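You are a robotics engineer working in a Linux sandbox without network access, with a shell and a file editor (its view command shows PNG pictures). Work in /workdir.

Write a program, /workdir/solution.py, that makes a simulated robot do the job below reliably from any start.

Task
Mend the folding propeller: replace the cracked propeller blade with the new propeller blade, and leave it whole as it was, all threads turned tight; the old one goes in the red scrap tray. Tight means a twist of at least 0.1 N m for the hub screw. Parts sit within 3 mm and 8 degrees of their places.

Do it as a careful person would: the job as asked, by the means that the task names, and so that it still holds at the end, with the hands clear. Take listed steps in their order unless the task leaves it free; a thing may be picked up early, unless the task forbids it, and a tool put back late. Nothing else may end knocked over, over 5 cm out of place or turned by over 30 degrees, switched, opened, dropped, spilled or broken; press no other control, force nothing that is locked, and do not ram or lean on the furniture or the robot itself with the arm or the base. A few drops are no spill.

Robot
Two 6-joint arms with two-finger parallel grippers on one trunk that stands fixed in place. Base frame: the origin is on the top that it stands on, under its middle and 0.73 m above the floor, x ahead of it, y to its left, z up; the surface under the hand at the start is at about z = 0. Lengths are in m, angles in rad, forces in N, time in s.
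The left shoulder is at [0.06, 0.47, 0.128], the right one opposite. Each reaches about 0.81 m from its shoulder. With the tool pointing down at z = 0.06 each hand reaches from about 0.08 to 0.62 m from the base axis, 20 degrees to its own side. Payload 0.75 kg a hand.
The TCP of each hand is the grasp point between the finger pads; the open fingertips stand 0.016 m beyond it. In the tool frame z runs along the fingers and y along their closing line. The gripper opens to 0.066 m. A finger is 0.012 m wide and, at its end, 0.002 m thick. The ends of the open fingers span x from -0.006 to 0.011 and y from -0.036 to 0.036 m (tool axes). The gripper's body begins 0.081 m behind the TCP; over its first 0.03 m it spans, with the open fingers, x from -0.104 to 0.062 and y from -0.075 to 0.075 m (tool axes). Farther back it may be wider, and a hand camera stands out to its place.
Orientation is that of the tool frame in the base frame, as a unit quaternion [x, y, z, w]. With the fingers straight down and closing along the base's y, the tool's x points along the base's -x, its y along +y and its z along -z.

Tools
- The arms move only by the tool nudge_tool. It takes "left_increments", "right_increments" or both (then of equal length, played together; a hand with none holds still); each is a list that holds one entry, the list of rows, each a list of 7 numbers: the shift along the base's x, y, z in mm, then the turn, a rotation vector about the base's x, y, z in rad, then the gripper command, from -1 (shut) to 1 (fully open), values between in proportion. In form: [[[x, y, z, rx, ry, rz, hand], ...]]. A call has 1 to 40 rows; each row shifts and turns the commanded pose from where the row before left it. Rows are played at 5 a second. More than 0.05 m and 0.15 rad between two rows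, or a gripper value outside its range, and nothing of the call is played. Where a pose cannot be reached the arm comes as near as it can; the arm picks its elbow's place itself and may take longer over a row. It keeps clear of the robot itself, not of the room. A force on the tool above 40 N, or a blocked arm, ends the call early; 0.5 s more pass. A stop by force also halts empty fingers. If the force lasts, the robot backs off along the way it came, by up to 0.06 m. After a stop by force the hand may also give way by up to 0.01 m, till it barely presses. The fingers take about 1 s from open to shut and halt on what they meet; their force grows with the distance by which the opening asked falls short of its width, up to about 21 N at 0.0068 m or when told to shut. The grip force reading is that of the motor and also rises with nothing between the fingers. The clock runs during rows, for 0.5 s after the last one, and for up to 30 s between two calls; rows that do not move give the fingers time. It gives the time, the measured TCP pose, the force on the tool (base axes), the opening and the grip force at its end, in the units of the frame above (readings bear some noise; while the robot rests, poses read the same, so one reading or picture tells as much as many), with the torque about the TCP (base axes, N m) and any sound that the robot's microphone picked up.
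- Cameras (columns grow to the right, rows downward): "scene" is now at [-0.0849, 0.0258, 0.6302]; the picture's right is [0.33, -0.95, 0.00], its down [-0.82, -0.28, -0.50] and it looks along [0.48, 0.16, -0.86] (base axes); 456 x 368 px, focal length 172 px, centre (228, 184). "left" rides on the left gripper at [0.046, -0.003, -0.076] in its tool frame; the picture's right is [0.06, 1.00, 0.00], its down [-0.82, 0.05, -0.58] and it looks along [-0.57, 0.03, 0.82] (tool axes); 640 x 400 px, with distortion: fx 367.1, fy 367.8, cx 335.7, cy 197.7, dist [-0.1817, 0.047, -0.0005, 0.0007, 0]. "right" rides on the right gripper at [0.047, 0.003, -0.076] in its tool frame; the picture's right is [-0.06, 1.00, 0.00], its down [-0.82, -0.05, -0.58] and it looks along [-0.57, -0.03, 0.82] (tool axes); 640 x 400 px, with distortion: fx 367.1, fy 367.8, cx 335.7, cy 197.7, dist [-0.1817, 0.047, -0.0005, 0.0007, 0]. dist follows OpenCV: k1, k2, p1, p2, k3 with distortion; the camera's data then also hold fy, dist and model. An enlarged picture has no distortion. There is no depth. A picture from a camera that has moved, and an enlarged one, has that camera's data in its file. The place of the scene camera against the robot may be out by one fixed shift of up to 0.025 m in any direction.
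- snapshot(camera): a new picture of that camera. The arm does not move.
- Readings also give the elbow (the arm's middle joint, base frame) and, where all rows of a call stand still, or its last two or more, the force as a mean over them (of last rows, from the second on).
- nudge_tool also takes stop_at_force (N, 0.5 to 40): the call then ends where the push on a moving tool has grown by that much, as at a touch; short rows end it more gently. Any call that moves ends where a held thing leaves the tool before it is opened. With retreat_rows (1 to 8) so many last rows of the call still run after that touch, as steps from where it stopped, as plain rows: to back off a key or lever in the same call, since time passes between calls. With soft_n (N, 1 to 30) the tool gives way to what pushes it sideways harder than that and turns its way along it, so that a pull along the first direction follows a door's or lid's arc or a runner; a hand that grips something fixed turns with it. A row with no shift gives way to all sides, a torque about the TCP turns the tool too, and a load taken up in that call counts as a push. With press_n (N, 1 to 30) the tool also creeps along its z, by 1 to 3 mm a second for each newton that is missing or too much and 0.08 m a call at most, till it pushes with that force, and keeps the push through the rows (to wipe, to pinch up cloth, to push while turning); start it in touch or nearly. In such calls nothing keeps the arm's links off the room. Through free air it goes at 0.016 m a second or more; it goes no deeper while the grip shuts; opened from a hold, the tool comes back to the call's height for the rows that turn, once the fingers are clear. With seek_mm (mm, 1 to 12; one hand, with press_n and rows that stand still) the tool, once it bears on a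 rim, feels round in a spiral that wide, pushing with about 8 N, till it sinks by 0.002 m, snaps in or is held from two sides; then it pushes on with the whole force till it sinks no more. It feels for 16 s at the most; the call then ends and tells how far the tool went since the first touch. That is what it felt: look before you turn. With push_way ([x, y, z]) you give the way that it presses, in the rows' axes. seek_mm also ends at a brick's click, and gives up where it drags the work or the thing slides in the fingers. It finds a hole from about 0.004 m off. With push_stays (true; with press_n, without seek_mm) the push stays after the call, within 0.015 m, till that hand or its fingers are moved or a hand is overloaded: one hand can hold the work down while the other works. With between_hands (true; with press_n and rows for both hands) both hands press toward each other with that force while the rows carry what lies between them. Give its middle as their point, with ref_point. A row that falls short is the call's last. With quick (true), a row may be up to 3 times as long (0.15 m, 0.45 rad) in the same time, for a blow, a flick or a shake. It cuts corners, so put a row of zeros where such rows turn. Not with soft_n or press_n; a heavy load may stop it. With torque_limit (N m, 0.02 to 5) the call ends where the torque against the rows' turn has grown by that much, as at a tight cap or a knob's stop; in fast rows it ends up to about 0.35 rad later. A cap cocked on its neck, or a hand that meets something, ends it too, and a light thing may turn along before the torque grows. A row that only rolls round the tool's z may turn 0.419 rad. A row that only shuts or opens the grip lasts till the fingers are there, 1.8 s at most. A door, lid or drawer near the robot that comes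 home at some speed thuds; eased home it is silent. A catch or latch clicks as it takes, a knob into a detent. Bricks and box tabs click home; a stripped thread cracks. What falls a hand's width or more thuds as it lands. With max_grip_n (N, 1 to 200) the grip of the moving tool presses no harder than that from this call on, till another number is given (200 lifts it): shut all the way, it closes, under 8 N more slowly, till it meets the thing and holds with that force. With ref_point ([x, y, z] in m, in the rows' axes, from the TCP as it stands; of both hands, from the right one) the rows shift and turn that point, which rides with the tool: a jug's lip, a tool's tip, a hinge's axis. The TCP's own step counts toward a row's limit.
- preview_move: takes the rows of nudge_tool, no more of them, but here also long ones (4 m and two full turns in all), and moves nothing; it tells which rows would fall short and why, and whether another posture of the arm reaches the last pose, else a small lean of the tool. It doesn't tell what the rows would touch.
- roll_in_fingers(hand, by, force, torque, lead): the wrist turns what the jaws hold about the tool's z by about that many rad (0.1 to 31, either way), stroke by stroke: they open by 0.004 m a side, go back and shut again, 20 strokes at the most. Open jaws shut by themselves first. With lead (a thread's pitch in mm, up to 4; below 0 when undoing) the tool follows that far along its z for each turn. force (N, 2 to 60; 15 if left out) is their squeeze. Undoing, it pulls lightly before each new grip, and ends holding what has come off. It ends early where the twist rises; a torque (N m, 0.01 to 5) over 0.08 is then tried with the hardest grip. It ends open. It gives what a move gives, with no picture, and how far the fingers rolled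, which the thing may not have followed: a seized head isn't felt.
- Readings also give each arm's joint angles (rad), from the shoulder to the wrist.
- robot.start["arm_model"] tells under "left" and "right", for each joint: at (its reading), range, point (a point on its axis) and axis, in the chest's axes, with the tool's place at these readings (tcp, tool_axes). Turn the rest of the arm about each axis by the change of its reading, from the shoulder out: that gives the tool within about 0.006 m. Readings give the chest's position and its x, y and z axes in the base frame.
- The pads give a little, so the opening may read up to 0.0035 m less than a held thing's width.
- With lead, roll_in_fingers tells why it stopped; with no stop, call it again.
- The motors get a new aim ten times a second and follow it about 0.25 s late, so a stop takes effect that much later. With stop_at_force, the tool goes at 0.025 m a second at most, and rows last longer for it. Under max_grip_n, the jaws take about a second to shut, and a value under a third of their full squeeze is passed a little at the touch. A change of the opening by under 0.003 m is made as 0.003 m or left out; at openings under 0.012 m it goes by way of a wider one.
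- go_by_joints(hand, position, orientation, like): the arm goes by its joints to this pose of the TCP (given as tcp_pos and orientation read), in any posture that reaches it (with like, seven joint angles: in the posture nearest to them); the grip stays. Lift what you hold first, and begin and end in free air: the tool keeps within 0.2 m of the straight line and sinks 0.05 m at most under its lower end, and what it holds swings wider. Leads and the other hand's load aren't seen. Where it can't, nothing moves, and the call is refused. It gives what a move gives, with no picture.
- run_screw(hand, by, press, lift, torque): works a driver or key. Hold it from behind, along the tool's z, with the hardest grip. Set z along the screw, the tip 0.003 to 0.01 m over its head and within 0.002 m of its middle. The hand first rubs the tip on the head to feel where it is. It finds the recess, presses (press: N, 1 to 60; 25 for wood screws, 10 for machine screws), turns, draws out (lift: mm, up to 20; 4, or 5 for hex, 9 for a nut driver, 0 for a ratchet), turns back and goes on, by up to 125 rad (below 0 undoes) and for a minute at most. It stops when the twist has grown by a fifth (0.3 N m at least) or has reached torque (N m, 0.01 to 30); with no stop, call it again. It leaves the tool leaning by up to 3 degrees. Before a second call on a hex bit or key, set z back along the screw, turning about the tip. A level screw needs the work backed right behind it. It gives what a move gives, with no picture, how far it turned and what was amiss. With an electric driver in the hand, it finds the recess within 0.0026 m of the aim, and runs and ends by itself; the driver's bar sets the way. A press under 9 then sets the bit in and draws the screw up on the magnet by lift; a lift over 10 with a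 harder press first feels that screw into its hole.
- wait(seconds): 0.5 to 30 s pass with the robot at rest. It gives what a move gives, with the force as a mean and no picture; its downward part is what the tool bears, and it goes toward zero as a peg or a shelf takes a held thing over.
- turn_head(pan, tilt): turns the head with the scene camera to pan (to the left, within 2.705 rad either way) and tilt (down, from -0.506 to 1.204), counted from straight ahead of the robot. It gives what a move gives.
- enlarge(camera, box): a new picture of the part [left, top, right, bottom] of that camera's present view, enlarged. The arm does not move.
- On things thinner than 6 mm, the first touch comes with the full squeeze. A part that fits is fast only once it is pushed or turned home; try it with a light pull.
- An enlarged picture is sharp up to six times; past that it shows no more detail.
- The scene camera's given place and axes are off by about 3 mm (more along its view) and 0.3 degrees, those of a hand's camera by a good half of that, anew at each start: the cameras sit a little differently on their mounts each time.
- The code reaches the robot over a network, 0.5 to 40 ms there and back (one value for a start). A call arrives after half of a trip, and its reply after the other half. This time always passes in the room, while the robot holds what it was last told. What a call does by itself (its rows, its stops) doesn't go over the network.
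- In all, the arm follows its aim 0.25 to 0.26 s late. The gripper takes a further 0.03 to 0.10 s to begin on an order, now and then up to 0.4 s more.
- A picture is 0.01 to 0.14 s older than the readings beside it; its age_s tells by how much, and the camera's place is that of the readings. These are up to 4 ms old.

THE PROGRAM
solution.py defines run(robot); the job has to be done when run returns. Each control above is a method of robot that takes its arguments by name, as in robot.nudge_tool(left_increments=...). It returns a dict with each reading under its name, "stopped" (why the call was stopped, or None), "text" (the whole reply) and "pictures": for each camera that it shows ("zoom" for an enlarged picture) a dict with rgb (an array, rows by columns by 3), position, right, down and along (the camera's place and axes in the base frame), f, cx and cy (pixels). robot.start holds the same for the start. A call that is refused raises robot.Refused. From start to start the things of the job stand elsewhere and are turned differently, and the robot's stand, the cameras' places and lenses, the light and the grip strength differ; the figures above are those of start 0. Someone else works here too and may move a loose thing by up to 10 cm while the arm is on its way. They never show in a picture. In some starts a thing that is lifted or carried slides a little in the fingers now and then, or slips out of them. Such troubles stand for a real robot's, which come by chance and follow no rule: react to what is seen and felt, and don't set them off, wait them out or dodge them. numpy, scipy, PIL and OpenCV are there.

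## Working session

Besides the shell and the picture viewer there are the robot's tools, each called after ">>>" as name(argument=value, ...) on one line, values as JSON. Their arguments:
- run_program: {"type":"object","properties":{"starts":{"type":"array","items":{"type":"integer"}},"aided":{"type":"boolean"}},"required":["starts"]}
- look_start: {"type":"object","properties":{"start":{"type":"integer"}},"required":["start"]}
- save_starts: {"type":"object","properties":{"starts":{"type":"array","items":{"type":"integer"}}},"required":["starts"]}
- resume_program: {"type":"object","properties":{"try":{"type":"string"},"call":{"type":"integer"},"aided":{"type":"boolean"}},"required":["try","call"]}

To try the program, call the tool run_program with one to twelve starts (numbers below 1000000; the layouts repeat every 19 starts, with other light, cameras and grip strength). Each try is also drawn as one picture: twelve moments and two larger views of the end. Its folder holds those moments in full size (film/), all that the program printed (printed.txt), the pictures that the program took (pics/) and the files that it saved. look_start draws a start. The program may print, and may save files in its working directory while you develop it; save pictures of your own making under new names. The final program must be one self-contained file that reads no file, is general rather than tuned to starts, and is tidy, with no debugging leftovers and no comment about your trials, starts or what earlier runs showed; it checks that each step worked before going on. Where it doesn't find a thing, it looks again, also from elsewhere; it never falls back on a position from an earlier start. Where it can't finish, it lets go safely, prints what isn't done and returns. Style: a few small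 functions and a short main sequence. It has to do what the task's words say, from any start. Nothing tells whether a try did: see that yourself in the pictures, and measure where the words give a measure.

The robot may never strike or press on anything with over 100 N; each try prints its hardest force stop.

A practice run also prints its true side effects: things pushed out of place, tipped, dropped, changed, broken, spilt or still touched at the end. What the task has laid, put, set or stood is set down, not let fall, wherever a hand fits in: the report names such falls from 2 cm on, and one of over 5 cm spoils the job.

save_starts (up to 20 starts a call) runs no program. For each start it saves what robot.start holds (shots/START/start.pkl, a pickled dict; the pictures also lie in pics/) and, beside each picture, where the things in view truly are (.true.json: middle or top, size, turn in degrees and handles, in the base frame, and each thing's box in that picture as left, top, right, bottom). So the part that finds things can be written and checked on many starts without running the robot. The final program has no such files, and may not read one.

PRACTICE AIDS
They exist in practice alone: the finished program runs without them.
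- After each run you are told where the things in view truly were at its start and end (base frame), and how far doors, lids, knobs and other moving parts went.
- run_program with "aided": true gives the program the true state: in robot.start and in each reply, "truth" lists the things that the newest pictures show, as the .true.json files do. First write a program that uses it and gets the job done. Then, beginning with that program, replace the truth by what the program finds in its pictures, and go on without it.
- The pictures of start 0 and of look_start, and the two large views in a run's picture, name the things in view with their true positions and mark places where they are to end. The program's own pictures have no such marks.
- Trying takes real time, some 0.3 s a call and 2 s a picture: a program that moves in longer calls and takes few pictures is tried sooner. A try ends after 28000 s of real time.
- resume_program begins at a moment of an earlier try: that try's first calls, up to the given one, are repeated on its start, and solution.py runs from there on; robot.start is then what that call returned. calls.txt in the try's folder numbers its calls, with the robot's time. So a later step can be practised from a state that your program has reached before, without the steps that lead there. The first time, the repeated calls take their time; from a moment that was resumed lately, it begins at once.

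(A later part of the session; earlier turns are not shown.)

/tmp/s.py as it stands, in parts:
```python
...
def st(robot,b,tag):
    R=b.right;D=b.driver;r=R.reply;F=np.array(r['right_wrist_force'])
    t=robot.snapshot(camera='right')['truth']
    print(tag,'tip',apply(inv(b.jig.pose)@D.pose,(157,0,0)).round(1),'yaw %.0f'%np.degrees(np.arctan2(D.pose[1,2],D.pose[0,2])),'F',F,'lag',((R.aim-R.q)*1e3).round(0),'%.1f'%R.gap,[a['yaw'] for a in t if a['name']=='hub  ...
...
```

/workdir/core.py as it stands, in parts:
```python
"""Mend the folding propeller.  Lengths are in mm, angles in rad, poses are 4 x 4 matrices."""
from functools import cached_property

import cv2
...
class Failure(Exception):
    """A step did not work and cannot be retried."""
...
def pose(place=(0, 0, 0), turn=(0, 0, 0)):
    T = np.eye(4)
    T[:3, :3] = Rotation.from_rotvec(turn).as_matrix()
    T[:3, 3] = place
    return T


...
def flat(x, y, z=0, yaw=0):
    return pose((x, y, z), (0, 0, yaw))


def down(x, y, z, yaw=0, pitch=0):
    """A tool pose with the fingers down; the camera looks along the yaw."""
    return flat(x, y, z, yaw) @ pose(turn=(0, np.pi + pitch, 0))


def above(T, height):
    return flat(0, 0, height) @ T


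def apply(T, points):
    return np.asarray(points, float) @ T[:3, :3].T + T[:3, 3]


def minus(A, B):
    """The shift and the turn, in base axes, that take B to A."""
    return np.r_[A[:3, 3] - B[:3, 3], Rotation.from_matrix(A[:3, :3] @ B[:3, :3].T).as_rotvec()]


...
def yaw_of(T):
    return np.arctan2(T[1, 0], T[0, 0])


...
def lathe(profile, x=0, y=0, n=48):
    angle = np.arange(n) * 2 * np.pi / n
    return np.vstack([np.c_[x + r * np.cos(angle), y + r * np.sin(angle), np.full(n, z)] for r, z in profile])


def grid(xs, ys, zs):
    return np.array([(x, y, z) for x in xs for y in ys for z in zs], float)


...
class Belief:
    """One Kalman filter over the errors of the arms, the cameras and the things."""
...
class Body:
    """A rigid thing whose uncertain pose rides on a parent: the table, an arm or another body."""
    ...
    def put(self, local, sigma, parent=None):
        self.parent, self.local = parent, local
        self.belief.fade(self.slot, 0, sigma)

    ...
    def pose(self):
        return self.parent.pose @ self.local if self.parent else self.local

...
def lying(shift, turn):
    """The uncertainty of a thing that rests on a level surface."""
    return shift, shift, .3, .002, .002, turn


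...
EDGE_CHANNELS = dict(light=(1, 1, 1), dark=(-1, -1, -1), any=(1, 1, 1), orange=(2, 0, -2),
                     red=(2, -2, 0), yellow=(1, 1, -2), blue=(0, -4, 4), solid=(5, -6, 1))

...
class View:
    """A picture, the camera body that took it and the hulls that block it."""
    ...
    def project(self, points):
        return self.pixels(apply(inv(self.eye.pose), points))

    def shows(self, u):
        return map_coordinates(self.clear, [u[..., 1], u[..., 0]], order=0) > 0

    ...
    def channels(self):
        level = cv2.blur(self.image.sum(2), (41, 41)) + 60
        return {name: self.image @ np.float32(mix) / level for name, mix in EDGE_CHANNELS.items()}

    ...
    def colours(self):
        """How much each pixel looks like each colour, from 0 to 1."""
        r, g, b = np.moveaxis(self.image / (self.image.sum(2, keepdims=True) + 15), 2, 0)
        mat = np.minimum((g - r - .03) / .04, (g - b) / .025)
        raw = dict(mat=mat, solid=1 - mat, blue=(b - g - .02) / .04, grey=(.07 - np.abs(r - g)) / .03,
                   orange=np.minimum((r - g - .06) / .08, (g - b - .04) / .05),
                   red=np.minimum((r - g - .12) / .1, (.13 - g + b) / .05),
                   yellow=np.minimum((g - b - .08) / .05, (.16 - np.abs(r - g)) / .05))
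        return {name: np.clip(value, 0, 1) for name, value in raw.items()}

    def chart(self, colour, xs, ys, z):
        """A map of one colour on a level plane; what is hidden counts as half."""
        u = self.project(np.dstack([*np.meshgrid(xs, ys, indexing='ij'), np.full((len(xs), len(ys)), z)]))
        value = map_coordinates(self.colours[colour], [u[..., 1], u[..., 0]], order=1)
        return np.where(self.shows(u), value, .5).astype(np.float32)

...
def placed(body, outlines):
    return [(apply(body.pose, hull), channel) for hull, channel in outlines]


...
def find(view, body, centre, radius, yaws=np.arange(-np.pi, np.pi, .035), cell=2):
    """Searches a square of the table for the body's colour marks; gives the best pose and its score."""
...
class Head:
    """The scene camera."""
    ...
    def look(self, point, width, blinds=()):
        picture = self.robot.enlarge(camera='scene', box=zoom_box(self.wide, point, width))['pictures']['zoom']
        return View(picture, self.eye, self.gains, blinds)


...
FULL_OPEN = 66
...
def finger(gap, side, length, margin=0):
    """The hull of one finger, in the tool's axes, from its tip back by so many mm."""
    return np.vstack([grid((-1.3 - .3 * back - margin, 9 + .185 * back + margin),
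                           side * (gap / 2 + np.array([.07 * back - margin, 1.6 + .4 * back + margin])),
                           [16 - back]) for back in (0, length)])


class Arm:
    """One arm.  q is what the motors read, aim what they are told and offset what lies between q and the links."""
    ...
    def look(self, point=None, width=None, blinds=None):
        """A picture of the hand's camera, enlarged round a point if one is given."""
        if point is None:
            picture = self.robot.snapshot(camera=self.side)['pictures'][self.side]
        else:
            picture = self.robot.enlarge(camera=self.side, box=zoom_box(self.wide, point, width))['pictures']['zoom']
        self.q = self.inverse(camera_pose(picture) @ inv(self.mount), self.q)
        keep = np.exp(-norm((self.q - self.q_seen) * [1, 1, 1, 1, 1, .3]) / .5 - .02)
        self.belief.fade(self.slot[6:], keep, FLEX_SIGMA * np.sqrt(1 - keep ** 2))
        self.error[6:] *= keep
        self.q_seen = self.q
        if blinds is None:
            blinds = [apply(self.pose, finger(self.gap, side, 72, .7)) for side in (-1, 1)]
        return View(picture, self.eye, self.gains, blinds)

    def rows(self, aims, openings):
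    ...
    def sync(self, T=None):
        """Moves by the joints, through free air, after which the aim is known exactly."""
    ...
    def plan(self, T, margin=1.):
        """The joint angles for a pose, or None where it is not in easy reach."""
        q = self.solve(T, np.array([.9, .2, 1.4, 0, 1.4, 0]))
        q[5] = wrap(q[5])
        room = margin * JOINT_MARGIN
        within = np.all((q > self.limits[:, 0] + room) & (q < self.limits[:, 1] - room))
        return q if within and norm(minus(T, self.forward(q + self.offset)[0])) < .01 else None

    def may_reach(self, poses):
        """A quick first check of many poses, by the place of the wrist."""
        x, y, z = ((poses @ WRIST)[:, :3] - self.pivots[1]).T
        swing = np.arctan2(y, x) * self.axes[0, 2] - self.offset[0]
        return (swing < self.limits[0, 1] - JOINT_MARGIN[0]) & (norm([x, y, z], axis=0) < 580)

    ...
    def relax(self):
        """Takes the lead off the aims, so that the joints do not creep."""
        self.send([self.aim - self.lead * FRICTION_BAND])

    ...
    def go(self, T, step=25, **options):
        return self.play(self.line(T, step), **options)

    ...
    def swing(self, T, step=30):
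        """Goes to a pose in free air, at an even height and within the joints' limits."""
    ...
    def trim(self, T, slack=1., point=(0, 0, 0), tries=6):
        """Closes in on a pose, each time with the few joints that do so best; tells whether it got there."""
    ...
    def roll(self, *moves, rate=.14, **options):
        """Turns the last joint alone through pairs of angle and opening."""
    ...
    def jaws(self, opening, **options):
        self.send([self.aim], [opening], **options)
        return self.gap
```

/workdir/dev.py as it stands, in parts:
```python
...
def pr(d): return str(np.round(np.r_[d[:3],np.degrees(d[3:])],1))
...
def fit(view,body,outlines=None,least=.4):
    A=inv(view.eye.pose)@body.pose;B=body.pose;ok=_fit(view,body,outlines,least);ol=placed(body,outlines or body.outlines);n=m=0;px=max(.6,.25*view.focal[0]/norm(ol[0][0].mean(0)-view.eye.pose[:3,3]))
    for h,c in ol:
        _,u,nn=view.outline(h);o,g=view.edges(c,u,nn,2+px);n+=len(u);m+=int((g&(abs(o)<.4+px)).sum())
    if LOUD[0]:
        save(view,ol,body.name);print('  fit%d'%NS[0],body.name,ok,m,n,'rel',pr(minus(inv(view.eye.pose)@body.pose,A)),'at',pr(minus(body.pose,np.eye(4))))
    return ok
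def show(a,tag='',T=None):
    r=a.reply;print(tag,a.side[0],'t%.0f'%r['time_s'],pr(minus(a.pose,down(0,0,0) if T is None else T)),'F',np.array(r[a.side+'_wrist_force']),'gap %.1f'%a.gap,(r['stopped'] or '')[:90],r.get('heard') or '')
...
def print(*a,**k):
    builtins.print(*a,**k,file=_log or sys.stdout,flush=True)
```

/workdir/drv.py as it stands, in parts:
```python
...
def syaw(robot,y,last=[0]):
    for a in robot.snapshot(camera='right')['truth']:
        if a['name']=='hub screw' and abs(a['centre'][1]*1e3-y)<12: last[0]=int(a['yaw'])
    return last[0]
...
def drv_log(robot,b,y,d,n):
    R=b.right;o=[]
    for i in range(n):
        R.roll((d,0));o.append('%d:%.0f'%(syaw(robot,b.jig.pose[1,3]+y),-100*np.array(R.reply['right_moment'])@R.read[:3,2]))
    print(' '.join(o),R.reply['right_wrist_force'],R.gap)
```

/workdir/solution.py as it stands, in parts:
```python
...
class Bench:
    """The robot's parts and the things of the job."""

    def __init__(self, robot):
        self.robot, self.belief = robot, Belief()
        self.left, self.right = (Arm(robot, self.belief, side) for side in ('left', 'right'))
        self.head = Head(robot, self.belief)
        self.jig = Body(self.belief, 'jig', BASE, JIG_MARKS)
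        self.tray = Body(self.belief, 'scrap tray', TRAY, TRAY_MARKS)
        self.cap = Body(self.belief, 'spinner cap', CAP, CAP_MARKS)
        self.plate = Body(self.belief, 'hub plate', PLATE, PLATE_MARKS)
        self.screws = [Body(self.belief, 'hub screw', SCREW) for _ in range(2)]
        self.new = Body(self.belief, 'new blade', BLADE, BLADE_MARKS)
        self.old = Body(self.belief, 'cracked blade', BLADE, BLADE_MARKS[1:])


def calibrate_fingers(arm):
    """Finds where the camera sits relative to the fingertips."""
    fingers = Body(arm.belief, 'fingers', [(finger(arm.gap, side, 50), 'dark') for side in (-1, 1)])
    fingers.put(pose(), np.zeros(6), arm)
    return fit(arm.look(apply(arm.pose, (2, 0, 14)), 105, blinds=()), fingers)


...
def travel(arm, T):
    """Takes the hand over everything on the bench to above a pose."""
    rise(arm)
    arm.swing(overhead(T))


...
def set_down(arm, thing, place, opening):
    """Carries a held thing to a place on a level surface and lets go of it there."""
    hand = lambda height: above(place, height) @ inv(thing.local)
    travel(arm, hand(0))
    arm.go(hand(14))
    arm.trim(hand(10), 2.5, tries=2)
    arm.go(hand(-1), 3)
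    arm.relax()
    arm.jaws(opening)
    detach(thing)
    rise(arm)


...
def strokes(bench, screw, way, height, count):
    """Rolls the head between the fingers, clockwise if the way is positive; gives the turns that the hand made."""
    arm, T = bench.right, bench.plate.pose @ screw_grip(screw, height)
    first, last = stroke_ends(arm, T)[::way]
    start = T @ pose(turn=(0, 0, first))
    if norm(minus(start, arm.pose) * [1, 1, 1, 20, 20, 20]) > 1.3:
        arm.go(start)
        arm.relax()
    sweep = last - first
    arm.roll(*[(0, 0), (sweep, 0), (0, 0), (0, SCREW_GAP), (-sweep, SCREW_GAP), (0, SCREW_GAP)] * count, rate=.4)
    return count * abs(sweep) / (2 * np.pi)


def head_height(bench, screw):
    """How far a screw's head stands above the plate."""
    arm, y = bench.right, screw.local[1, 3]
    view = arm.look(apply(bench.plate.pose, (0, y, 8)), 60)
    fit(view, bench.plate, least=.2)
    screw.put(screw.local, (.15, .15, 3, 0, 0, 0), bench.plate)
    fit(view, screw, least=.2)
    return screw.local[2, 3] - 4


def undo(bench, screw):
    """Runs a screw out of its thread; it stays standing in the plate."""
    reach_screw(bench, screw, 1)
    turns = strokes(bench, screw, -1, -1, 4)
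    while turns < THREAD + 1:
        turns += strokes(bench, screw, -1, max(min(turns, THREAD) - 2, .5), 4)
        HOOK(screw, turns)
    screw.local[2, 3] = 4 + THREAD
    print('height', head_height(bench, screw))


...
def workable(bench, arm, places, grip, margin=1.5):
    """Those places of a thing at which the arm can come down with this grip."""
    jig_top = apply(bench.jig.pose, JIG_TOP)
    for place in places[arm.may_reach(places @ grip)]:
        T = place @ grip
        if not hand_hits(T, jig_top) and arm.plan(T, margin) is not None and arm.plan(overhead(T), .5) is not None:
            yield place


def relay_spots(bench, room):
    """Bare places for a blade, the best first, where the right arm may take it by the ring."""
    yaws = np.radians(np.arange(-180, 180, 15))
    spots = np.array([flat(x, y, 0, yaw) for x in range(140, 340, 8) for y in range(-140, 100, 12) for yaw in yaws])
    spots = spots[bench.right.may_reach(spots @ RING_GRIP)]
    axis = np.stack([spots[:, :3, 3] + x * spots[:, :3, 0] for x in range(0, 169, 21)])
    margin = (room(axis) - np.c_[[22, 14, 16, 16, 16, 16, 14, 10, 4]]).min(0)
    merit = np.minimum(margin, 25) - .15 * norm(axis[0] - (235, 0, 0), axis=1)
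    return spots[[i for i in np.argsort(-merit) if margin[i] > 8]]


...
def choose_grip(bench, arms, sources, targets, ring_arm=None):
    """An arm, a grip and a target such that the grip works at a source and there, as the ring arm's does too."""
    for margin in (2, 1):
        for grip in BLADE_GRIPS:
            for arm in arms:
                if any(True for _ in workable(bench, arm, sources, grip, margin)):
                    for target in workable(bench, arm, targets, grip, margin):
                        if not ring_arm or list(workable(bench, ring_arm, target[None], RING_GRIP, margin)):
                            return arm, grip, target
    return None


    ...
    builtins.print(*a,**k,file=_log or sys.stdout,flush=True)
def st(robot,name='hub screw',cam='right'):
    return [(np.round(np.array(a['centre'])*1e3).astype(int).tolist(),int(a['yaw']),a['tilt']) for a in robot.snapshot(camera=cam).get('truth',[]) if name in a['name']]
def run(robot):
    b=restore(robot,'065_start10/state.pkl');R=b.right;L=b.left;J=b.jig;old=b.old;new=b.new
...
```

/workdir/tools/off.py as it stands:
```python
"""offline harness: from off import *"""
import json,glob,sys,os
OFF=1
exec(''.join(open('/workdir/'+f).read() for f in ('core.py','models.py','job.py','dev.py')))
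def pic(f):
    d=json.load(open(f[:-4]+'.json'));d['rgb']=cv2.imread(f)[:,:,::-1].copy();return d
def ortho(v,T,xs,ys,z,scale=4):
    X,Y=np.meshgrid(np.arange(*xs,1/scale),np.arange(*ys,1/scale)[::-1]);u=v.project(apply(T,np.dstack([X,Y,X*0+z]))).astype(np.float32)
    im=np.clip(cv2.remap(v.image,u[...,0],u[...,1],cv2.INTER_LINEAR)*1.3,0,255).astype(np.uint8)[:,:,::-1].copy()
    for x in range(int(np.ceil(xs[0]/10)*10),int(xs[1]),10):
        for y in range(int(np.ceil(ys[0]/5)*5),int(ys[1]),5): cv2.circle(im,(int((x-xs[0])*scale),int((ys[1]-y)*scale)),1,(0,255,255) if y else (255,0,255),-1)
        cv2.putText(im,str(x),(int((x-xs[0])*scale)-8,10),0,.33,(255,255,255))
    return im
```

View /tmp/m.png

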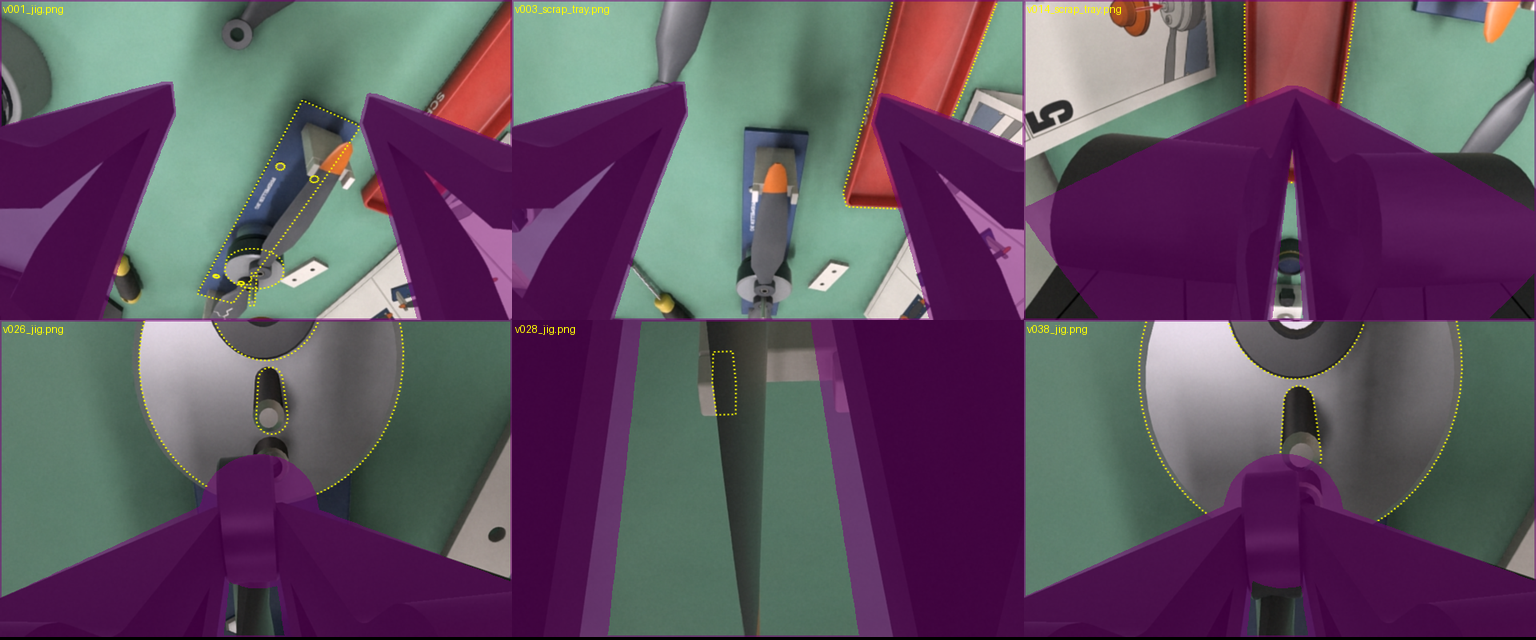

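```bash
cd /workdir
cat > models.py <<'EOF'


# ---------------------------------------------------------------- the things: convex hulls, each with its kind of edge

def aerofoil(profile):
    return np.vstack([grid([x], (-half, half), [z]) for x, half, z in profile])


def moved(T, outlines):
    return [(apply(T, hull), channel) for hull, channel in outlines]


def toned(outlines, channel):
    return [(hull, channel) for hull, _ in outlines]


BASE = [(grid((-30, 30), (-180, 180), (0, 6)), 'blue')] + [
    (lathe([(4.3, 8.4)], x, y), 'light') for x in (-19.5, 19.5) for y in (-110, 110)]
MOTOR = [(lathe([(32.5, 52), (32.5, 60.5), (31, 62)]), 'solid')]
SHAFT = [(lathe([(3, 88), (3, 98), (2.2, 99)]), 'any')]
BARE_HUB = MOTOR + [(lathe([(3, 62), (3, 98), (2.2, 99)]), 'dark'), (lathe([(12, 62), (12, 72)], 0, 18), 'dark')]
FORK = [(grid((13 * side, 17.5 * side), (-164, -152), (62, 70.5)), 'any') for side in (-1, 1)]
CAP = [(lathe([(26.7, 0), (26.7, 7.3), (14.5, 14.3)]), 'orange'),
       (lathe([(14, 14), (14, 25), (11.4, 31.2), (6.5, 34.3), (2, 36)]), 'orange')]
PLATE = [(lathe([(27, 0), (27, 3.3), (26.3, 4)]), 'any'), (lathe([(7.5, 4), (7.5, 15.5)]), 'any')]
SCREW = [(lathe([(5.25, 0), (5.25, 2.7), (4.4, 4)]), 'any')]
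TRAY = [(grid((-115, 115), (-37.5, 37.5), (0, 22)), 'red')]
BLADE = [(lathe([(12, 0), (12, 10)]), 'any'), (lathe([(5.2, 10)]), 'any'),
         (aerofoil([(33, 12.2, 3.5), (43, 15.2, 3.5), (58, 16.5, 3), (76, 16.3, 3), (104, 14.2, 2.5), (125, 12.2, 2),
                    (150, 8.6, 2), (162, 5.9, 1.5), (168, 1.5, 1.5)]), 'any')]
LOOSE_BLADE = toned(BLADE[::2], 'solid') + BLADE[1:2]

CAP_SEAT, PLATE_SEAT, BLADE_SEAT = flat(0, 0, 75), flat(0, 0, 72, np.pi / 2), flat(0, -18, 62, -np.pi / 2)
JIG_TOP = np.vstack([lathe([(32.5, 62), (3, 99)], n=12), grid((-17, 17), np.r_[-180:181:20], [72])])

# Points of a thing and round it, with the colour that each group shows.
JIG_MARKS = [(grid((-24, -18), np.r_[-150:-59:15, 60:151:15], [6]), 'blue'), (lathe([(10, 88), (20, 88)], n=8), 'orange'),
             (grid([-42], np.r_[-170:171:20], [0]), 'mat')]
TRAY_MARKS = [(grid(np.r_[-108:109:18], (-28, 0, 28), [15]), 'red'), (grid((-130, 130), (-20, 0, 20), [15]), 'mat')]
CAP_MARKS = [(lathe([(10, 10), (20, 10)], n=12), 'orange'), (lathe([(42, 0)], n=16), 'mat')]
PLATE_MARKS = [(lathe([(10, 4), (22, 4)], n=12), 'grey'), (lathe([(34, 2)], n=16), 'mat')]
BLADE_MARKS = [(lathe([(8.5, 10)], n=10), 'solid'),
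               (np.vstack([grid(np.r_[18:140:12], [0], [4]), grid((60, 80, 100), (-10, 10), [4])]), 'solid'),
               (np.vstack([grid(np.r_[0:161:20], (-24, 24), [4]), grid((-22, 178), (-8, 0, 8), [4]),
                           grid([20], (-15, 15), [4])]), 'mat')]
TIP = grid((146, 152, 158), (-3, 3), [3])
EOF
cat > job.py <<'EOF'


# ---------------------------------------------------------------- the bench

SAFE_Z = 155
PARKED = dict(left=down(300, 330, 220, -.5), right=down(300, -330, 220, .5))
TABLE_MIDDLE = np.array([250, -30, 0])
Grip = namedtuple('Grip', 'pose width')


class Mishap(Failure):
    """A thing is not where it was thought to be, or did not stay in the fingers."""


class Bench:
    """The robot's parts and the things of the job."""

    def __init__(self, robot):
        self.robot, self.belief = robot, Belief()
        self.arms = self.left, self.right = [Arm(robot, self.belief, side) for side in ('left', 'right')]
        self.head = Head(robot, self.belief)
        self.jig = Body(self.belief, 'propeller jig', BASE + moved(CAP_SEAT, CAP), JIG_MARKS)
        self.tray = Body(self.belief, 'scrap tray', TRAY, TRAY_MARKS)
        self.cap = Body(self.belief, 'spinner cap', CAP, CAP_MARKS)
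        self.plate = Body(self.belief, 'hub plate', PLATE, PLATE_MARKS)
        self.screws = [Body(self.belief, 'hub screw', SCREW) for _ in range(2)]
        self.new = Body(self.belief, 'new blade', BLADE, BLADE_MARKS + [(TIP, 'orange')])
        self.old = Body(self.belief, 'cracked blade', BLADE, BLADE_MARKS + [(TIP, 'pale')])


def rise(arm):
    if arm.pose[2, 3] < SAFE_Z - 15:
        arm.go(overhead(arm.pose))
    if arm.lost:
        arm.sync()


def overhead(T):
    return above(T, max(SAFE_Z - T[2, 3], 0))


def travel(arm, T):
    """Takes the hand over everything on the bench to above a pose."""
    rise(arm)
    arm.swing(overhead(T))


def park(*arms):
    for arm in arms:
        if norm(minus(arm.pose, PARKED[arm.side])[:3]) > 40:
            travel(arm, PARKED[arm.side])


# ---------------------------------------------------------------- finding things

def calibrate_fingers(arm):
    """Finds where the camera sits relative to the fingertips."""
    fingers = Body(arm.belief, 'fingers', [(finger(arm.gap, side, 50), 'dark') for side in (-1, 1)])
    fingers.put(pose(), np.zeros(6), arm)
    return fit(arm.look(apply(arm.pose, (2, 0, 14)), 105, blinds=()), fingers)


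def agrees(view, thing):
    """Whether a picture has the thing's colours at its place, as far as they show."""
    for points, colour in thing.marks:
        u = view.project(apply(thing.pose, points))
        u = u[view.shows(u)]
        if len(u) > 2 and map_coordinates(view.colours[colour], [u[:, 1], u[:, 0]], order=1).mean() < .5:
            return False
    return True


def overview(bench):
    """The table as the head sees it, without the jig once that has been found."""
    jig = [apply(bench.jig.pose, JIG_TOP * scale) for scale in [(1, 1, 1)]] if bench.jig.local[:3, 3].any() else []
    return bench.head.look(TABLE_MIDDLE, 900, jig)


def locate(bench, thing, view):
    place, score = find(view, thing, TABLE_MIDDLE, 370)
    print('locate', thing.name, '%.2f' % score, pr(minus(place, np.eye(4))))
    if score < .7:
        raise Failure(f'the {thing.name} was not found')
    thing.put(place, lying(10, .06))
    fit(bench.head.look(place[:3, 3], 400), thing, outlines_of(bench, thing), .25)


def crack_contrast(bench, blade):
    """How much thin bright lines stand out on a blade."""
    view = bench.head.look(apply(blade, (90, 0, 0)), 200)
    ridges = cv2.morphologyEx(view.channels['light'], cv2.MORPH_TOPHAT, np.ones((9, 9)))
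    u = view.project(apply(blade, grid(np.r_[60:125], np.r_[-8:9], [4])))
    return np.percentile(map_coordinates(ridges, [u[:, 1], u[:, 0]], order=1), 96)


def survey(bench):
    """Finds the jig, with the cracked blade on its -y side, and the loose things; measures the arms against them."""
    jig = bench.jig
    for arm in bench.arms:
        calibrate_fingers(arm)
        park(arm)
    locate(bench, jig, overview(bench))
    cracks = [crack_contrast(bench, jig.pose @ flat(0, 0, 0, turn) @ BLADE_SEAT) for turn in (0, np.pi)]
    print('cracks', np.round(cracks, 2))
    if cracks[1] > cracks[0]:
        jig.put(jig.pose @ flat(0, 0, 0, np.pi), lying(15, .02))
    view = overview(bench)
    locate(bench, bench.tray, view)
    locate(bench, bench.new, view)
    hub = jig.pose[:2, 3]
    for arm, places in ((bench.left, [(230, 130), (300, 170)]), (bench.right, hub - [(90, 110), (45, 0), (30, 60)])):
        for place in places:
            travel(arm, down(*place, 165, np.arctan2(*(hub - place)[::-1])))
            fit(arm.look(), jig, least=.25)
        if arm is bench.left:
            park(arm)
    bench.cap.put(CAP_SEAT, np.zeros(6), jig)
    bench.plate.put(PLATE_SEAT, (.1, .1, .1, 0, 0, .01), jig)
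    bench.old.put(BLADE_SEAT, (.4, .4, .2, .003, .003, .015), jig)
    for screw, x in zip(bench.screws, (-18, 18)):
        screw.put(pose((x, 0, 4)), np.zeros(6), bench.plate)
    return clearance(view)


def clearance(view, cell=4):
    """A function that tells how far points of the table are from anything that is not bare mat."""
    xs, ys = np.arange(-100, 600, cell), np.arange(-520, 520, cell)
    bare = cv2.medianBlur((view.chart('mat', xs, ys, 0) > .55).astype(np.uint8), 3)
    room = cv2.distanceTransform(np.pad(bare, 1), cv2.DIST_L2, 5)[1:-1, 1:-1] * cell
    return lambda p: map_coordinates(room, [(p[..., 0] - xs[0]) / cell, (p[..., 1] - ys[0]) / cell], order=1)


def outlines_of(bench, thing):
    """The edges by which a thing is known where it is now."""
    if thing is bench.plate:
        return PLATE + [outline for screw in bench.screws for outline in moved(screw.local, SCREW)]
    return LOOSE_BLADE if thing.outlines is BLADE and not thing.parent else thing.outlines


def sight(bench, arm, thing, point=None, width=None):
    view = arm.look(point, width)
    return fit(view, thing, outlines_of(bench, thing), .25) and (bool(thing.parent) or agrees(view, thing))


# ---------------------------------------------------------------- choosing places and grips

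def blade_grip(x, width, yaw=0, pitch=0):
    height = 3 if x == 0 else -.5
    return Grip(down(x, 0, height + 6 * abs(np.sin(pitch)), yaw, pitch) @ pose((0, 0, -16)), width)


CAP_GRIP, PLATE_GRIP, RING_GRIP = Grip(down(0, 0, 33), 28), Grip(down(1.5, 0, 22), 15), blade_grip(0, 24)
BLADE_GRIPS = [blade_grip(x, width, flip + skew, pitch)
               for x, width, skews in ((0, 24, (0, .35, -.35)), (66, 33, [0]), (100, 30, [0]))
               for pitch in (0, .25, -.25, .45, -.45) for skew in skews for flip in (0, np.pi)]


def hand_hits(T, points):
    x, y, z = apply(inv(T), points).T
    body = (z < -75) & (x > -110) & (x < 70) & (np.abs(y) < 82)
    camera = (z < -55) & (x > 15) & (x < 75) & (np.abs(y) < 30)
    fingers = (z < 16) & (np.abs(x - 3) < 17 - .3 * z) & (np.abs(y) < 32 - .4 * z)
    return np.any(body | camera | fingers)


def workable(bench, arm, places, grip, margin=1.):
    """Those places of a thing at which the arm can come down with this grip."""
    jig_top = apply(bench.jig.pose, JIG_TOP)
    for place in places[arm.may_reach(places @ grip.pose)]:
        T = place @ grip.pose
        if not hand_hits(T, jig_top) and arm.plan(T, margin) is not None and arm.plan(overhead(T), .5) is not None:
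            yield place


def can_take(bench, arm, places, grip, margin=1.):
    return next(workable(bench, arm, places, grip, margin), None) is not None


def parking_spot(bench, room, part, grip):
    """A bare spot for a round part, in easy reach of the right arm and out of the way of the blades."""
    spots = grid(np.arange(100, 560, 10), np.arange(-480, -130, 10), [0])
    reach = norm(spots[:, :2] - bench.right.pivots[0, :2], axis=1)
    merit = (np.minimum(room(spots), 60) - .04 * np.abs(reach - 380)) * (reach > 280)
    for other, distance in ((bench.jig, 150), (bench.cap, 100)):
        merit[norm(spots - other.pose[:3, 3] * [1, 1, 0], axis=1) < distance] = 0
    places = np.array([flat(*spots[i], yaw_of(part.pose)) for i in np.argsort(-merit) if merit[i] > 30])
    for place in workable(bench, bench.right, places.reshape(-1, 4, 4), grip):
        return place
    raise Failure(f'there is no room to put the {part.name} down')


def relay_spots(bench, room):
    """Bare places for a blade, the best first, where the right arm may take it by the ring."""
    yaws = np.radians(np.arange(-180, 180, 15))
    spots = np.array([flat(x, y, 0, yaw) for x in range(140, 340, 8) for y in range(-140, 100, 12) for yaw in yaws])
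    spots = spots[bench.right.may_reach(spots @ RING_GRIP.pose)]
    axis = np.stack([spots[:, :3, 3] + x * spots[:, :3, 0] for x in range(0, 169, 21)])
    margin = (room(axis) - np.c_[[22, 14, 16, 16, 16, 16, 14, 10, 4]]).min(0)
    merit = np.minimum(margin, 25) - .15 * norm(axis[0] - (235, 0, 0), axis=1)
    return spots[[i for i in np.argsort(-merit) if margin[i] > 8]]


def tray_spots(bench):
    return np.array([bench.tray.pose @ flat(0, 0, 4, turn) @ pose((-78, 0, 0)) for turn in (0, np.pi)])


def choose_grip(bench, arms, sources, targets, ring_arm=None):
    """An arm, a grip and a target such that the grip works at a source and there, as the ring arm's does too."""
    for margin in (2, 1):
        for grip in BLADE_GRIPS:
            for arm in (arm for arm in arms if can_take(bench, arm, sources, grip, margin)):
                for target in workable(bench, arm, targets, grip, margin):
                    if not ring_arm or can_take(bench, ring_arm, target[None], RING_GRIP, margin):
                        return arm, grip, target
    return None


# ---------------------------------------------------------------- taking, putting down, fitting

def check_hold(arm, thing, width):
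    if not width - 4 < arm.gap < width + 2:
        raise Mishap(f'the {thing.name} is not in the fingers')


def take(bench, arm, thing, grip, lift=25):
    """Goes down to a thing while watching it, grips it and lifts it."""
    hand = lambda height=0: above(thing.pose @ grip.pose, height)
    park(*(other for other in bench.arms if other is not arm))
    arm.opening = FULL_OPEN
    travel(arm, hand())
    for height, width in ((None, None), (55, None), (22, 95)):
        if height:
            arm.opening = grip.width + (12 if width else 30)
            arm.go(hand(height))
        if not sight(bench, arm, thing, apply(hand(), (0, 0, 12)) if width else None, width):
            raise Mishap(f'the {thing.name} is not where it was')
    arm.go(hand(6), 8)
    arm.trim(hand(5), 1.2, tries=3)
    arm.go(hand(), 2)
    if abs(arm.pose[2, 3] - hand()[2, 3]) > 1:
        arm.trim(hand(), 1.5, tries=1)
    arm.relax()
    show(arm, 'at', hand())
    arm.jaws(0)
    show(arm, 'shut', hand())
    check_hold(arm, thing, grip.width)
    local = inv(arm.pose) @ thing.pose
    local[1, 3] -= apply(local @ grip.pose, (0, 0, 0))[1]
    thing.put(local, (1, .4, 1, .01, .02, .03), arm)
    arm.go(above(arm.pose, lift), 4)
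    check_hold(arm, thing, grip.width)


def examine(bench, arm, thing, grip):
    """Measures how a thing sits in the fingers; it may have slid."""
    check_hold(arm, thing, grip.width)
    thing.put(thing.local, (2, .4, 2, .008, .04, .04), arm)
    views = [(None, None)] * (thing.outlines is BLADE) + [(apply(arm.pose, (0, 0, 12)), 95)]
    for point, width in views:
        sight(bench, arm, thing, point, width)
    print('in hand', pr(minus(inv(thing.local), grip.pose)))


def set_down(bench, arm, thing, grip, place):
    """Carries a held thing to a place on a level surface and lets go of it there."""
    hand = lambda height: above(place, height) @ inv(thing.local)
    travel(arm, hand(0))
    arm.go(hand(30))
    examine(bench, arm, thing, grip)
    arm.go(hand(12), 8)
    arm.trim(hand(9), 2.5, tries=2)
    arm.go(hand(-1), 3)
    arm.relax()
    show(arm, 'set', hand(0))
    arm.jaws(grip.width + 9)
    thing.put(flat(*thing.pose[:2, 3], place[2, 3], yaw_of(thing.pose)), lying(3, .04))
    arm.go(above(arm.pose, 25), 6)
    rise(arm)


def watch_hub(bench, thing):
    """Measures the hub, and a blade's tip against its fork, past the part that is held over it."""
    arm, jig = bench.right, bench.jig
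    blinds = lambda: arm.fingers() + [hull for hull, _ in placed(thing, thing.outlines)]
    fit(arm.look(apply(jig.pose, (0, 0, 70)), 110, blinds()), jig, BARE_HUB + BASE[:1], .2)
    if thing is bench.new:
        tip = arm.look(apply(thing.pose, (135, 0, 0)), 110)
        fit(tip, thing, BLADE[2:], .2)
        fit(tip, jig, FORK, .2)


def mount(bench, thing, grip, seat, entry, push):
    """Lowers a held part over its peg, which it meets so many mm above its seat, and pushes it home."""
    arm = bench.right
    hand = lambda height: above(bench.jig.pose @ seat, height) @ inv(thing.local)
    height = lambda: (inv(bench.jig.pose @ seat) @ thing.pose)[2, 3]
    travel(arm, hand(entry + 20))
    arm.go(hand(entry + 20))
    for attempt in range(5):
        examine(bench, arm, thing, grip)
        watch_hub(bench, thing)
        arm.go(hand(entry + 6), 8)
        watch_hub(bench, thing)
        arm.trim(hand(entry + 3), .7, thing.local[:3, 3])
        show(arm, 'trimmed', hand(entry + 3))
        arm.go(hand(entry - 6), 2)
        show(arm, 'in', hand(0))
        if height() < entry - 3:
            arm.go(hand(-push), 3)
            show(arm, 'seated', hand(0))
            if height() < 2.5:
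                break
        arm.go(hand(entry + 15), 5)
    else:
        raise Failure(f'the {thing.name} does not go onto the hub')
    arm.go(above(arm.pose, push / 2), 3) if push > 4 else None
    arm.relax()
    arm.jaws(grip.width + 10)
    thing.put(seat, (.4, .4, .3, .003, .003, .03), bench.jig)
    arm.go(above(arm.pose, 30), 5)
    sight(bench, arm, thing, apply(thing.pose, (0, 0, 8)), 100)


# ---------------------------------------------------------------- the screws

SWEEP, SCREW_GAP, THREAD = .55, 18, 6.7


def screw_grip(bench, screw, height):
    """The tool's pose at the middle of a stroke, with the fingertips so high above the plate."""
    x = screw.local[0, 3]
    return bench.plate.pose @ down(x, 0, 19.2 + height, np.pi * (x > 0)) @ pose((1.5, 0, 0))


def reach_screw(bench, screw, height):
    arm, hand = bench.right, lambda extra: screw_grip(bench, screw, height + extra)
    arm.opening = SCREW_GAP
    travel(arm, hand(0))
    fit(arm.look(), bench.jig, BASE + moved(PLATE_SEAT, PLATE), .25)
    for extra in (24, 11):
        arm.go(hand(extra))
        sight(bench, arm, bench.plate, apply(bench.plate.pose, (0, 0, 10)), 75)
    arm.go(hand(1), 4)
    arm.trim(hand(1), .8)


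def strokes(bench, screw, way, height, count):
    """Rolls the head between the fingers, clockwise if the way is positive; gives the turns that the hand made."""
    arm, T = bench.right, screw_grip(bench, screw, height)
    room = arm.limits[5] + [.06, -.06] - arm.plan(T, 0)[5]
    first, last = np.clip([-SWEEP, SWEEP], *room)[::way]
    start, sweep = T @ pose(turn=(0, 0, first)), last - first
    if arm.lost:
        arm.jaws(SCREW_GAP)
        reach_screw(bench, screw, max(height, 0))
    if norm(minus(start, arm.pose) * [1, 1, 1, 20, 20, 20]) > 1.3:
        arm.go(start)
        arm.relax()
    back = [(0, SCREW_GAP), (-sweep, SCREW_GAP), (0, SCREW_GAP)]
    arm.roll(*([(0, 0), (sweep, 0), (0, 0)] + back) * (count - 1), (0, 0), (sweep, 0), (0, 0), rate=.4)
    twist = -way * np.array(arm.reply['right_moment']) @ arm.read[:3, 2]
    if not arm.lost:
        arm.roll(*back, rate=.4)
    return count * abs(sweep) / (2 * np.pi), twist


def head_height(bench, screw):
    """How far a screw's head stands above the plate."""
    arm, plate = bench.right, bench.plate
    view = arm.look(apply(screw.pose, (0, 0, 2)), 60)
    fit(view, plate, least=.2)
    screw.put(screw.local, (.15, .15, 3, 0, 0, 0), plate)
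    fit(view, screw, least=.2)
    return screw.local[2, 3] - 4


def undo(bench, screw):
    """Runs a screw out of its thread; it stays standing in the plate."""
    reach_screw(bench, screw, .5)
    turns, _ = strokes(bench, screw, -1, -1, 4)
    while turns < THREAD + .6:
        turns += strokes(bench, screw, -1, np.clip(turns - 2, .5, THREAD - 2), 4)[0]
    screw.local[2, 3] = 4 + THREAD
    print('undone', st(bench.robot))


def tighten(bench, screw):
    """Runs a screw in and pulls it tight with the fingertips on the plate."""
    reach_screw(bench, screw, THREAD - 2)
    turns, firm = 0, 0
    while firm < 3 and turns < THREAD + 4:
        near = turns > THREAD - .8
        made, twist = strokes(bench, screw, 1, max(THREAD - 2.5 - turns, -1), 1 if near else 4)
        turns, firm = turns + made, firm + (twist > .09)
        print('  %.1f tw %.2f' % (turns, twist), pr(minus(bench.right.pose, screw_grip(bench, screw, 0)))[:20], st(bench.robot))
    screw.local[2, 3] = 4


# ---------------------------------------------------------------- the job

def take_off(bench, room, part, grip, lift):
    place = parking_spot(bench, room, part, grip)
    take(bench, bench.right, part, grip, lift)
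    if part is bench.plate:
        for screw in bench.screws:
            screw.local[2, 3] = 4
    set_down(bench, bench.right, part, grip, place)


def scrap(bench, room):
    old, right = bench.old, bench.right
    place = next(workable(bench, right, tray_spots(bench), RING_GRIP), None)
    if place is None:
        place = choose_grip(bench, [bench.left], tray_spots(bench), relay_spots(bench, room), right)[2]
    take(bench, right, old, RING_GRIP)
    set_down(bench, right, old, RING_GRIP, place)
    if place[2, 3] < 2:
        arm, grip, place = choose_grip(bench, [bench.left], old.pose[None], tray_spots(bench))
        travel(arm, down(*(bench.tray.pose[:2, 3] - (90, 0)), 165))
        fit(arm.look(), bench.tray)
        park(right)
        take(bench, arm, old, grip)
        place = next(workable(bench, arm, tray_spots(bench), grip))
        set_down(bench, arm, old, grip, place)


def fit_new_blade(bench, room):
    new, right = bench.new, bench.right
    if not can_take(bench, right, new.pose[None], RING_GRIP):
        arm, grip, place = choose_grip(bench, bench.arms, new.pose[None], relay_spots(bench, room), right)
        take(bench, arm, new, grip)
        set_down(bench, arm, new, grip, place)
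    take(bench, right, new, RING_GRIP)
    mount(bench, new, RING_GRIP, BLADE_SEAT, 10, 1.5)
EOF
python3 - <<'EOF'
s=open('/workdir/core.py').read()
s=s.replace("from functools import cached_property\n","from collections import namedtuple\nfrom functools import cached_property\n")
s=s.replace("""        if blinds is None:
            blinds = [apply(self.pose, finger(self.gap, side, 72, .7)) for side in (-1, 1)]
        return View(picture, self.eye, self.gains, blinds)
""","""        return View(picture, self.eye, self.gains, self.fingers() if blinds is None else blinds)

    def fingers(self):
        return [apply(self.pose, finger(self.gap, side, 72, .7)) for side in (-1, 1)]
""")
s=s.replace("yellow=np.minimum((g - b - .08) / .05, (.16 - np.abs(r - g)) / .05))","pale=np.minimum(1 - mat, (.12 - r + g) / .04))")
s=s.replace("red=(2, -2, 0), yellow=(1, 1, -2), blue","red=(2, -2, 0), blue")
open('/workdir/core.py','w').write(s)
s=open('/workdir/dev.py').read()
s+='''def st(robot,name='hub screw',cam='right'):
    return [(np.round(np.array(a['centre'])*1e3).astype(int).tolist(),int(a['yaw']),a['tilt']) for a in robot.snapshot(camera=cam).get('truth',[]) if name in a['name']]
'''
open('/workdir/dev.py','w').write(s)
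EOF
cat > e.py <<'EOF'
def run(robot):
    b=Bench(robot);room=survey(b);new=b.new;LOUD[0]=0
    ALL=BLADE_GRIPS[:]
    for k,(x,w,dz) in enumerate([(66,33,0),(100,30,0),(66,33,1),(100,30,-1.5)]):
        BLADE_GRIPS[:]=[Grip(above(blade_grip(x,w,f,p).pose,dz),w) for p in (0,.25,-.25,.45,-.45) for f in (0,np.pi)]
        c=choose_grip(b,b.arms,new.pose[None],new.pose[None])
        if not c: print('no grip',x);continue
        arm,g,place=c;print('GRIP',x,dz,arm.side,[i for i,G in enumerate(BLADE_GRIPS) if G is g])
        try:
            take(b,arm,new,g);print(st(robot,'er blade',arm.side));set_down(b,arm,new,g,place)
        except Mishap as e:
            print(e);arm.go(above(arm.pose,10));arm.jaws(44);park(*b.arms);locate(b,new,overview(b))
EOF
./mk; python3 -c "import solution"
```

```text
(no output)
```

>>> run_program(starts=[5,0,13,4], aided=true)

```text
start 5: the program ran to its end; ended at 65 s after 77 calls; force stops 0; side effects: none; picture: runs/068_start5/film.png
truly, at the start (base frame, m): propeller blade middle [0.305, 0.046, 0.067], turned 90.0 degrees; propeller blade middle [0.061, 0.144, 0.005], turned 33.0 degrees; hub plate middle [0.305, -0.05, 0.08], turned -90.0 degrees; spinner cap middle [0.305, -0.05, 0.094], turned -90.0 degrees; cracked propeller blade middle [0.305, -0.146, 0.067], turned -90.0 degrees; scrap top [0.42, 0.17, 0.004], turned -90.0 degrees; screw block middle [0.402, -0.201, 0.004], turned -113.0 degrees; red scrap tray middle [0.42, 0.17, 0.011], turned -90.0 degrees; cross screwdriver middle [0.134, -0.133, 0.015], turned 118.0 degrees; propeller leaflet middle [0.594, -0.029, 0.133], turned -90.0 degrees; camera lens middle [0.41, 0.405, 0.015], turned -90.0 degrees; lens cap middle [0.225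, 0.405, 0.006], turned -90.0 degrees; gimbal yoke middle [0.57, -0.38, 0.033], turned -92.0 degrees; large silver thumb nut middle [0.225, 0.48, 0.007], turned -90.0 degrees
truly, at the end (base frame, m): propeller blade middle [0.305, 0.046, 0.067], turned 90.0 degrees; propeller blade middle [0.059, 0.146, 0.005], turned 15.0 degrees; spinner cap middle [0.305, -0.05, 0.094], turned -90.0 degrees; cracked propeller blade middle [0.305, -0.146, 0.067], turned -90.0 degrees; scrap top [0.42, 0.17, 0.004], turned -90.0 degrees; lens cap middle [0.225, 0.405, 0.006], turned -90.0 degrees; camera lens middle [0.41, 0.405, 0.015], turned -90.0 degrees; large silver thumb nut middle [0.225, 0.48, 0.007], turned -90.0 degrees; screw block middle [0.402, -0.201, 0.004], turned -113.0 degrees; red scrap tray middle [0.42, 0.17, 0.011], turned -90.0 degrees; survey camera middle [0.41, 0.515, 0.022], turned -90.0 degrees; pan motor middle [0.225, 0.555, 0.01], turned -90.0 degrees; cross screwdriver middle [0.134, -0.133, 0.015], turned 118.0 degrees; gimbal yoke middle [0.57, -0.38, 0.033], turned -92.0 degrees; gimbal mounting plate middle [0.31, 0.68, 0.024], turned -90.0 degrees; propeller leaflet middle [0.594, -0.029, 0.133], turned -90.0 degrees

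start 0: the program ran to its end; ended at 23 s after 42 calls; force stops 0; side effects: none; picture: runs/068_start0/film.png
truly, at the start (base frame, m): propeller blade middle [0.305, 0.096, 0.067], turned 90.0 degrees; propeller blade middle [0.125, 0.093, 0.005], turned -66.0 degrees; hub plate middle [0.305, 0.0, 0.08], turned -90.0 degrees; spinner cap middle [0.305, 0.0, 0.094], turned -90.0 degrees; cracked propeller blade middle [0.305, -0.096, 0.067], turned -90.0 degrees; scrap top [0.42, 0.22, 0.004], turned -90.0 degrees; red scrap tray middle [0.42, 0.22, 0.011], turned -90.0 degrees; screw block middle [0.43, 0.017, 0.004], turned -120.0 degrees; propeller leaflet middle [0.589, 0.02, 0.133], turned -89.0 degrees; cross screwdriver middle [0.115, -0.178, 0.015], turned 106.0 degrees; gimbal yoke middle [0.57, -0.33, 0.033], turned -92.0 degrees; camera lens middle [0.41, 0.455, 0.015], turned -90.0 degrees; lens cap middle [0.225, 0.455, 0.006], turned -90.0 degrees
truly, at the end (base frame, m): propeller blade middle [0.305, 0.096, 0.067], turned 90.0 degrees; propeller blade middle [0.125, 0.093, 0.005], turned -66.0 degrees; hub plate middle [0.305, 0.0, 0.08], turned -90.0 degrees; spinner cap middle [0.305, 0.0, 0.094], turned -90.0 degrees; cracked propeller blade middle [0.305, -0.096, 0.067], turned -90.0 degrees; scrap top [0.42, 0.22, 0.004], turned -90.0 degrees; screw block middle [0.43, 0.017, 0.004], turned -120.0 degrees; lens cap middle [0.225, 0.455, 0.006], turned -90.0 degrees; cross screwdriver middle [0.115, -0.178, 0.015], turned 106.0 degrees; camera lens middle [0.41, 0.455, 0.015], turned -90.0 degrees; red scrap tray middle [0.42, 0.22, 0.011], turned -90.0 degrees; large silver thumb nut middle [0.225, 0.53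, 0.007], turned -90.0 degrees; propeller leaflet middle [0.589, 0.02, 0.133], turned -89.0 degrees; survey camera middle [0.41, 0.565, 0.022], turned -90.0 degrees; pan motor middle [0.225, 0.605, 0.01], turned -90.0 degrees; gimbal yoke middle [0.57, -0.33, 0.033], turned -92.0 degrees

start 13: the program ran to its end; ended at 104 s after 116 calls; force stops 0; side effects: none; picture: runs/068_start13/film.png
truly, at the start (base frame, m): propeller blade middle [0.355, -0.004, 0.067], turned 90.0 degrees; propeller blade middle [0.309, 0.201, 0.005], turned -4.0 degrees; hub plate middle [0.355, -0.1, 0.08], turned -90.0 degrees; spinner cap middle [0.355, -0.1, 0.094], turned -90.0 degrees; cracked propeller blade middle [0.355, -0.196, 0.067], turned -90.0 degrees; scrap top [0.47, 0.12, 0.004], turned -90.0 degrees; cross screwdriver middle [0.23, -0.281, 0.015], turned 114.0 degrees; screw block middle [0.485, -0.187, 0.004], turned -80.0 degrees; red scrap tray middle [0.47, 0.12, 0.011], turned -90.0 degrees; lens cap middle [0.275, 0.355, 0.006], turned -90.0 degrees; propeller leaflet middle [0.639, -0.095, 0.133], turned -91.0 degrees; camera lens middle [0.46, 0.355, 0.015], turned -90.0 degrees
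truly, at the end (base frame, m): propeller blade middle [0.355, -0.004, 0.067], turned 90.0 degrees; propeller blade middle [0.315, 0.185, 0.005], turned -28.0 degrees; spinner cap middle [0.355, -0.1, 0.094], turned -90.0 degrees; cracked propeller blade middle [0.355, -0.196, 0.067], turned -90.0 degrees; scrap top [0.47, 0.12, 0.004], turned -90.0 degrees; lens cap middle [0.275, 0.355, 0.006], turned -90.0 degrees; cross screwdriver middle [0.23, -0.281, 0.015], turned 114.0 degrees; large silver thumb nut middle [0.275, 0.43, 0.007], turned -90.0 degrees; camera lens middle [0.46, 0.355, 0.015], turned -90.0 degrees; pan motor middle [0.275, 0.505, 0.01], turned -90.0 degrees; survey camera middle [0.46, 0.465, 0.022], turned -90.0 degrees; screw block middle [0.485, -0.187, 0.004], turned -80.0 degrees; red scrap tray middle [0.47, 0.12, 0.011], turned -90.0 degrees; gimbal mounting plate middle [0.36, 0.63, 0.024], turned -90.0 degrees; gimbal yoke middle [0.62, -0.43, 0.033], turned -92.0 degrees; propeller leaflet middle [0.639, -0.095, 0.133], turned -91.0 degrees

start 4: the program ran to its end; ended at 110 s after 116 calls; force stops 0; side effects: none; picture: runs/068_start4/film.png
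truly, at the start (base frame, m): propeller blade middle [0.355, -0.054, 0.067], turned 90.0 degrees; propeller blade middle [0.162, -0.085, 0.005], turned -46.0 degrees; hub plate middle [0.355, -0.15, 0.08], turned -90.0 degrees; spinner cap middle [0.355, -0.15, 0.094], turned -90.0 degrees; cracked propeller blade middle [0.355, -0.246, 0.067], turned -90.0 degrees; scrap top [0.47, 0.07, 0.004], turned -90.0 degrees; red scrap tray middle [0.47, 0.07, 0.011], turned -90.0 degrees; cross screwdriver middle [0.269, -0.349, 0.015], turned 114.0 degrees; lens cap middle [0.275, 0.305, 0.006], turned -90.0 degrees; camera lens middle [0.46, 0.305, 0.015], turned -90.0 degrees; propeller leaflet middle [0.635, -0.139, 0.133], turned -92.0 degrees; screw block middle [0.462, -0.307, 0.004], turned -124.0 degrees; large silver thumb nut middle [0.275, 0.38, 0.007], turned -90.0 degrees
truly, at the end (base frame, m): propeller blade middle [0.355, -0.054, 0.067], turned 90.0 degrees; propeller blade middle [0.138, -0.1, 0.005], turned -37.0 degrees; hub plate middle [0.355, -0.15, 0.08], turned -90.0 degrees; spinner cap middle [0.355, -0.15, 0.094], turned -90.0 degrees; cracked propeller blade middle [0.355, -0.246, 0.067], turned -90.0 degrees; scrap top [0.47, 0.07, 0.004], turned -90.0 degrees; cross screwdriver middle [0.269, -0.349, 0.015], turned 114.0 degrees; lens cap middle [0.275, 0.305, 0.006], turned -90.0 degrees; large silver thumb nut middle [0.275, 0.38, 0.007], turned -90.0 degrees; pan motor middle [0.275, 0.455, 0.01], turned -90.0 degrees; screw block middle [0.462, -0.307, 0.004], turned -124.0 degrees; camera lens middle [0.46, 0.305, 0.015], turned -90.0 degrees; survey camera middle [0.46, 0.415, 0.022], turned -90.0 degrees; gimbal mounting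 plate middle [0.36, 0.58, 0.024], turned -90.0 degrees; red scrap tray middle [0.47, 0.07, 0.011], turned -90.0 degrees; propeller leaflet middle [0.635, -0.139, 0.133], turned -92.0 degrees
```

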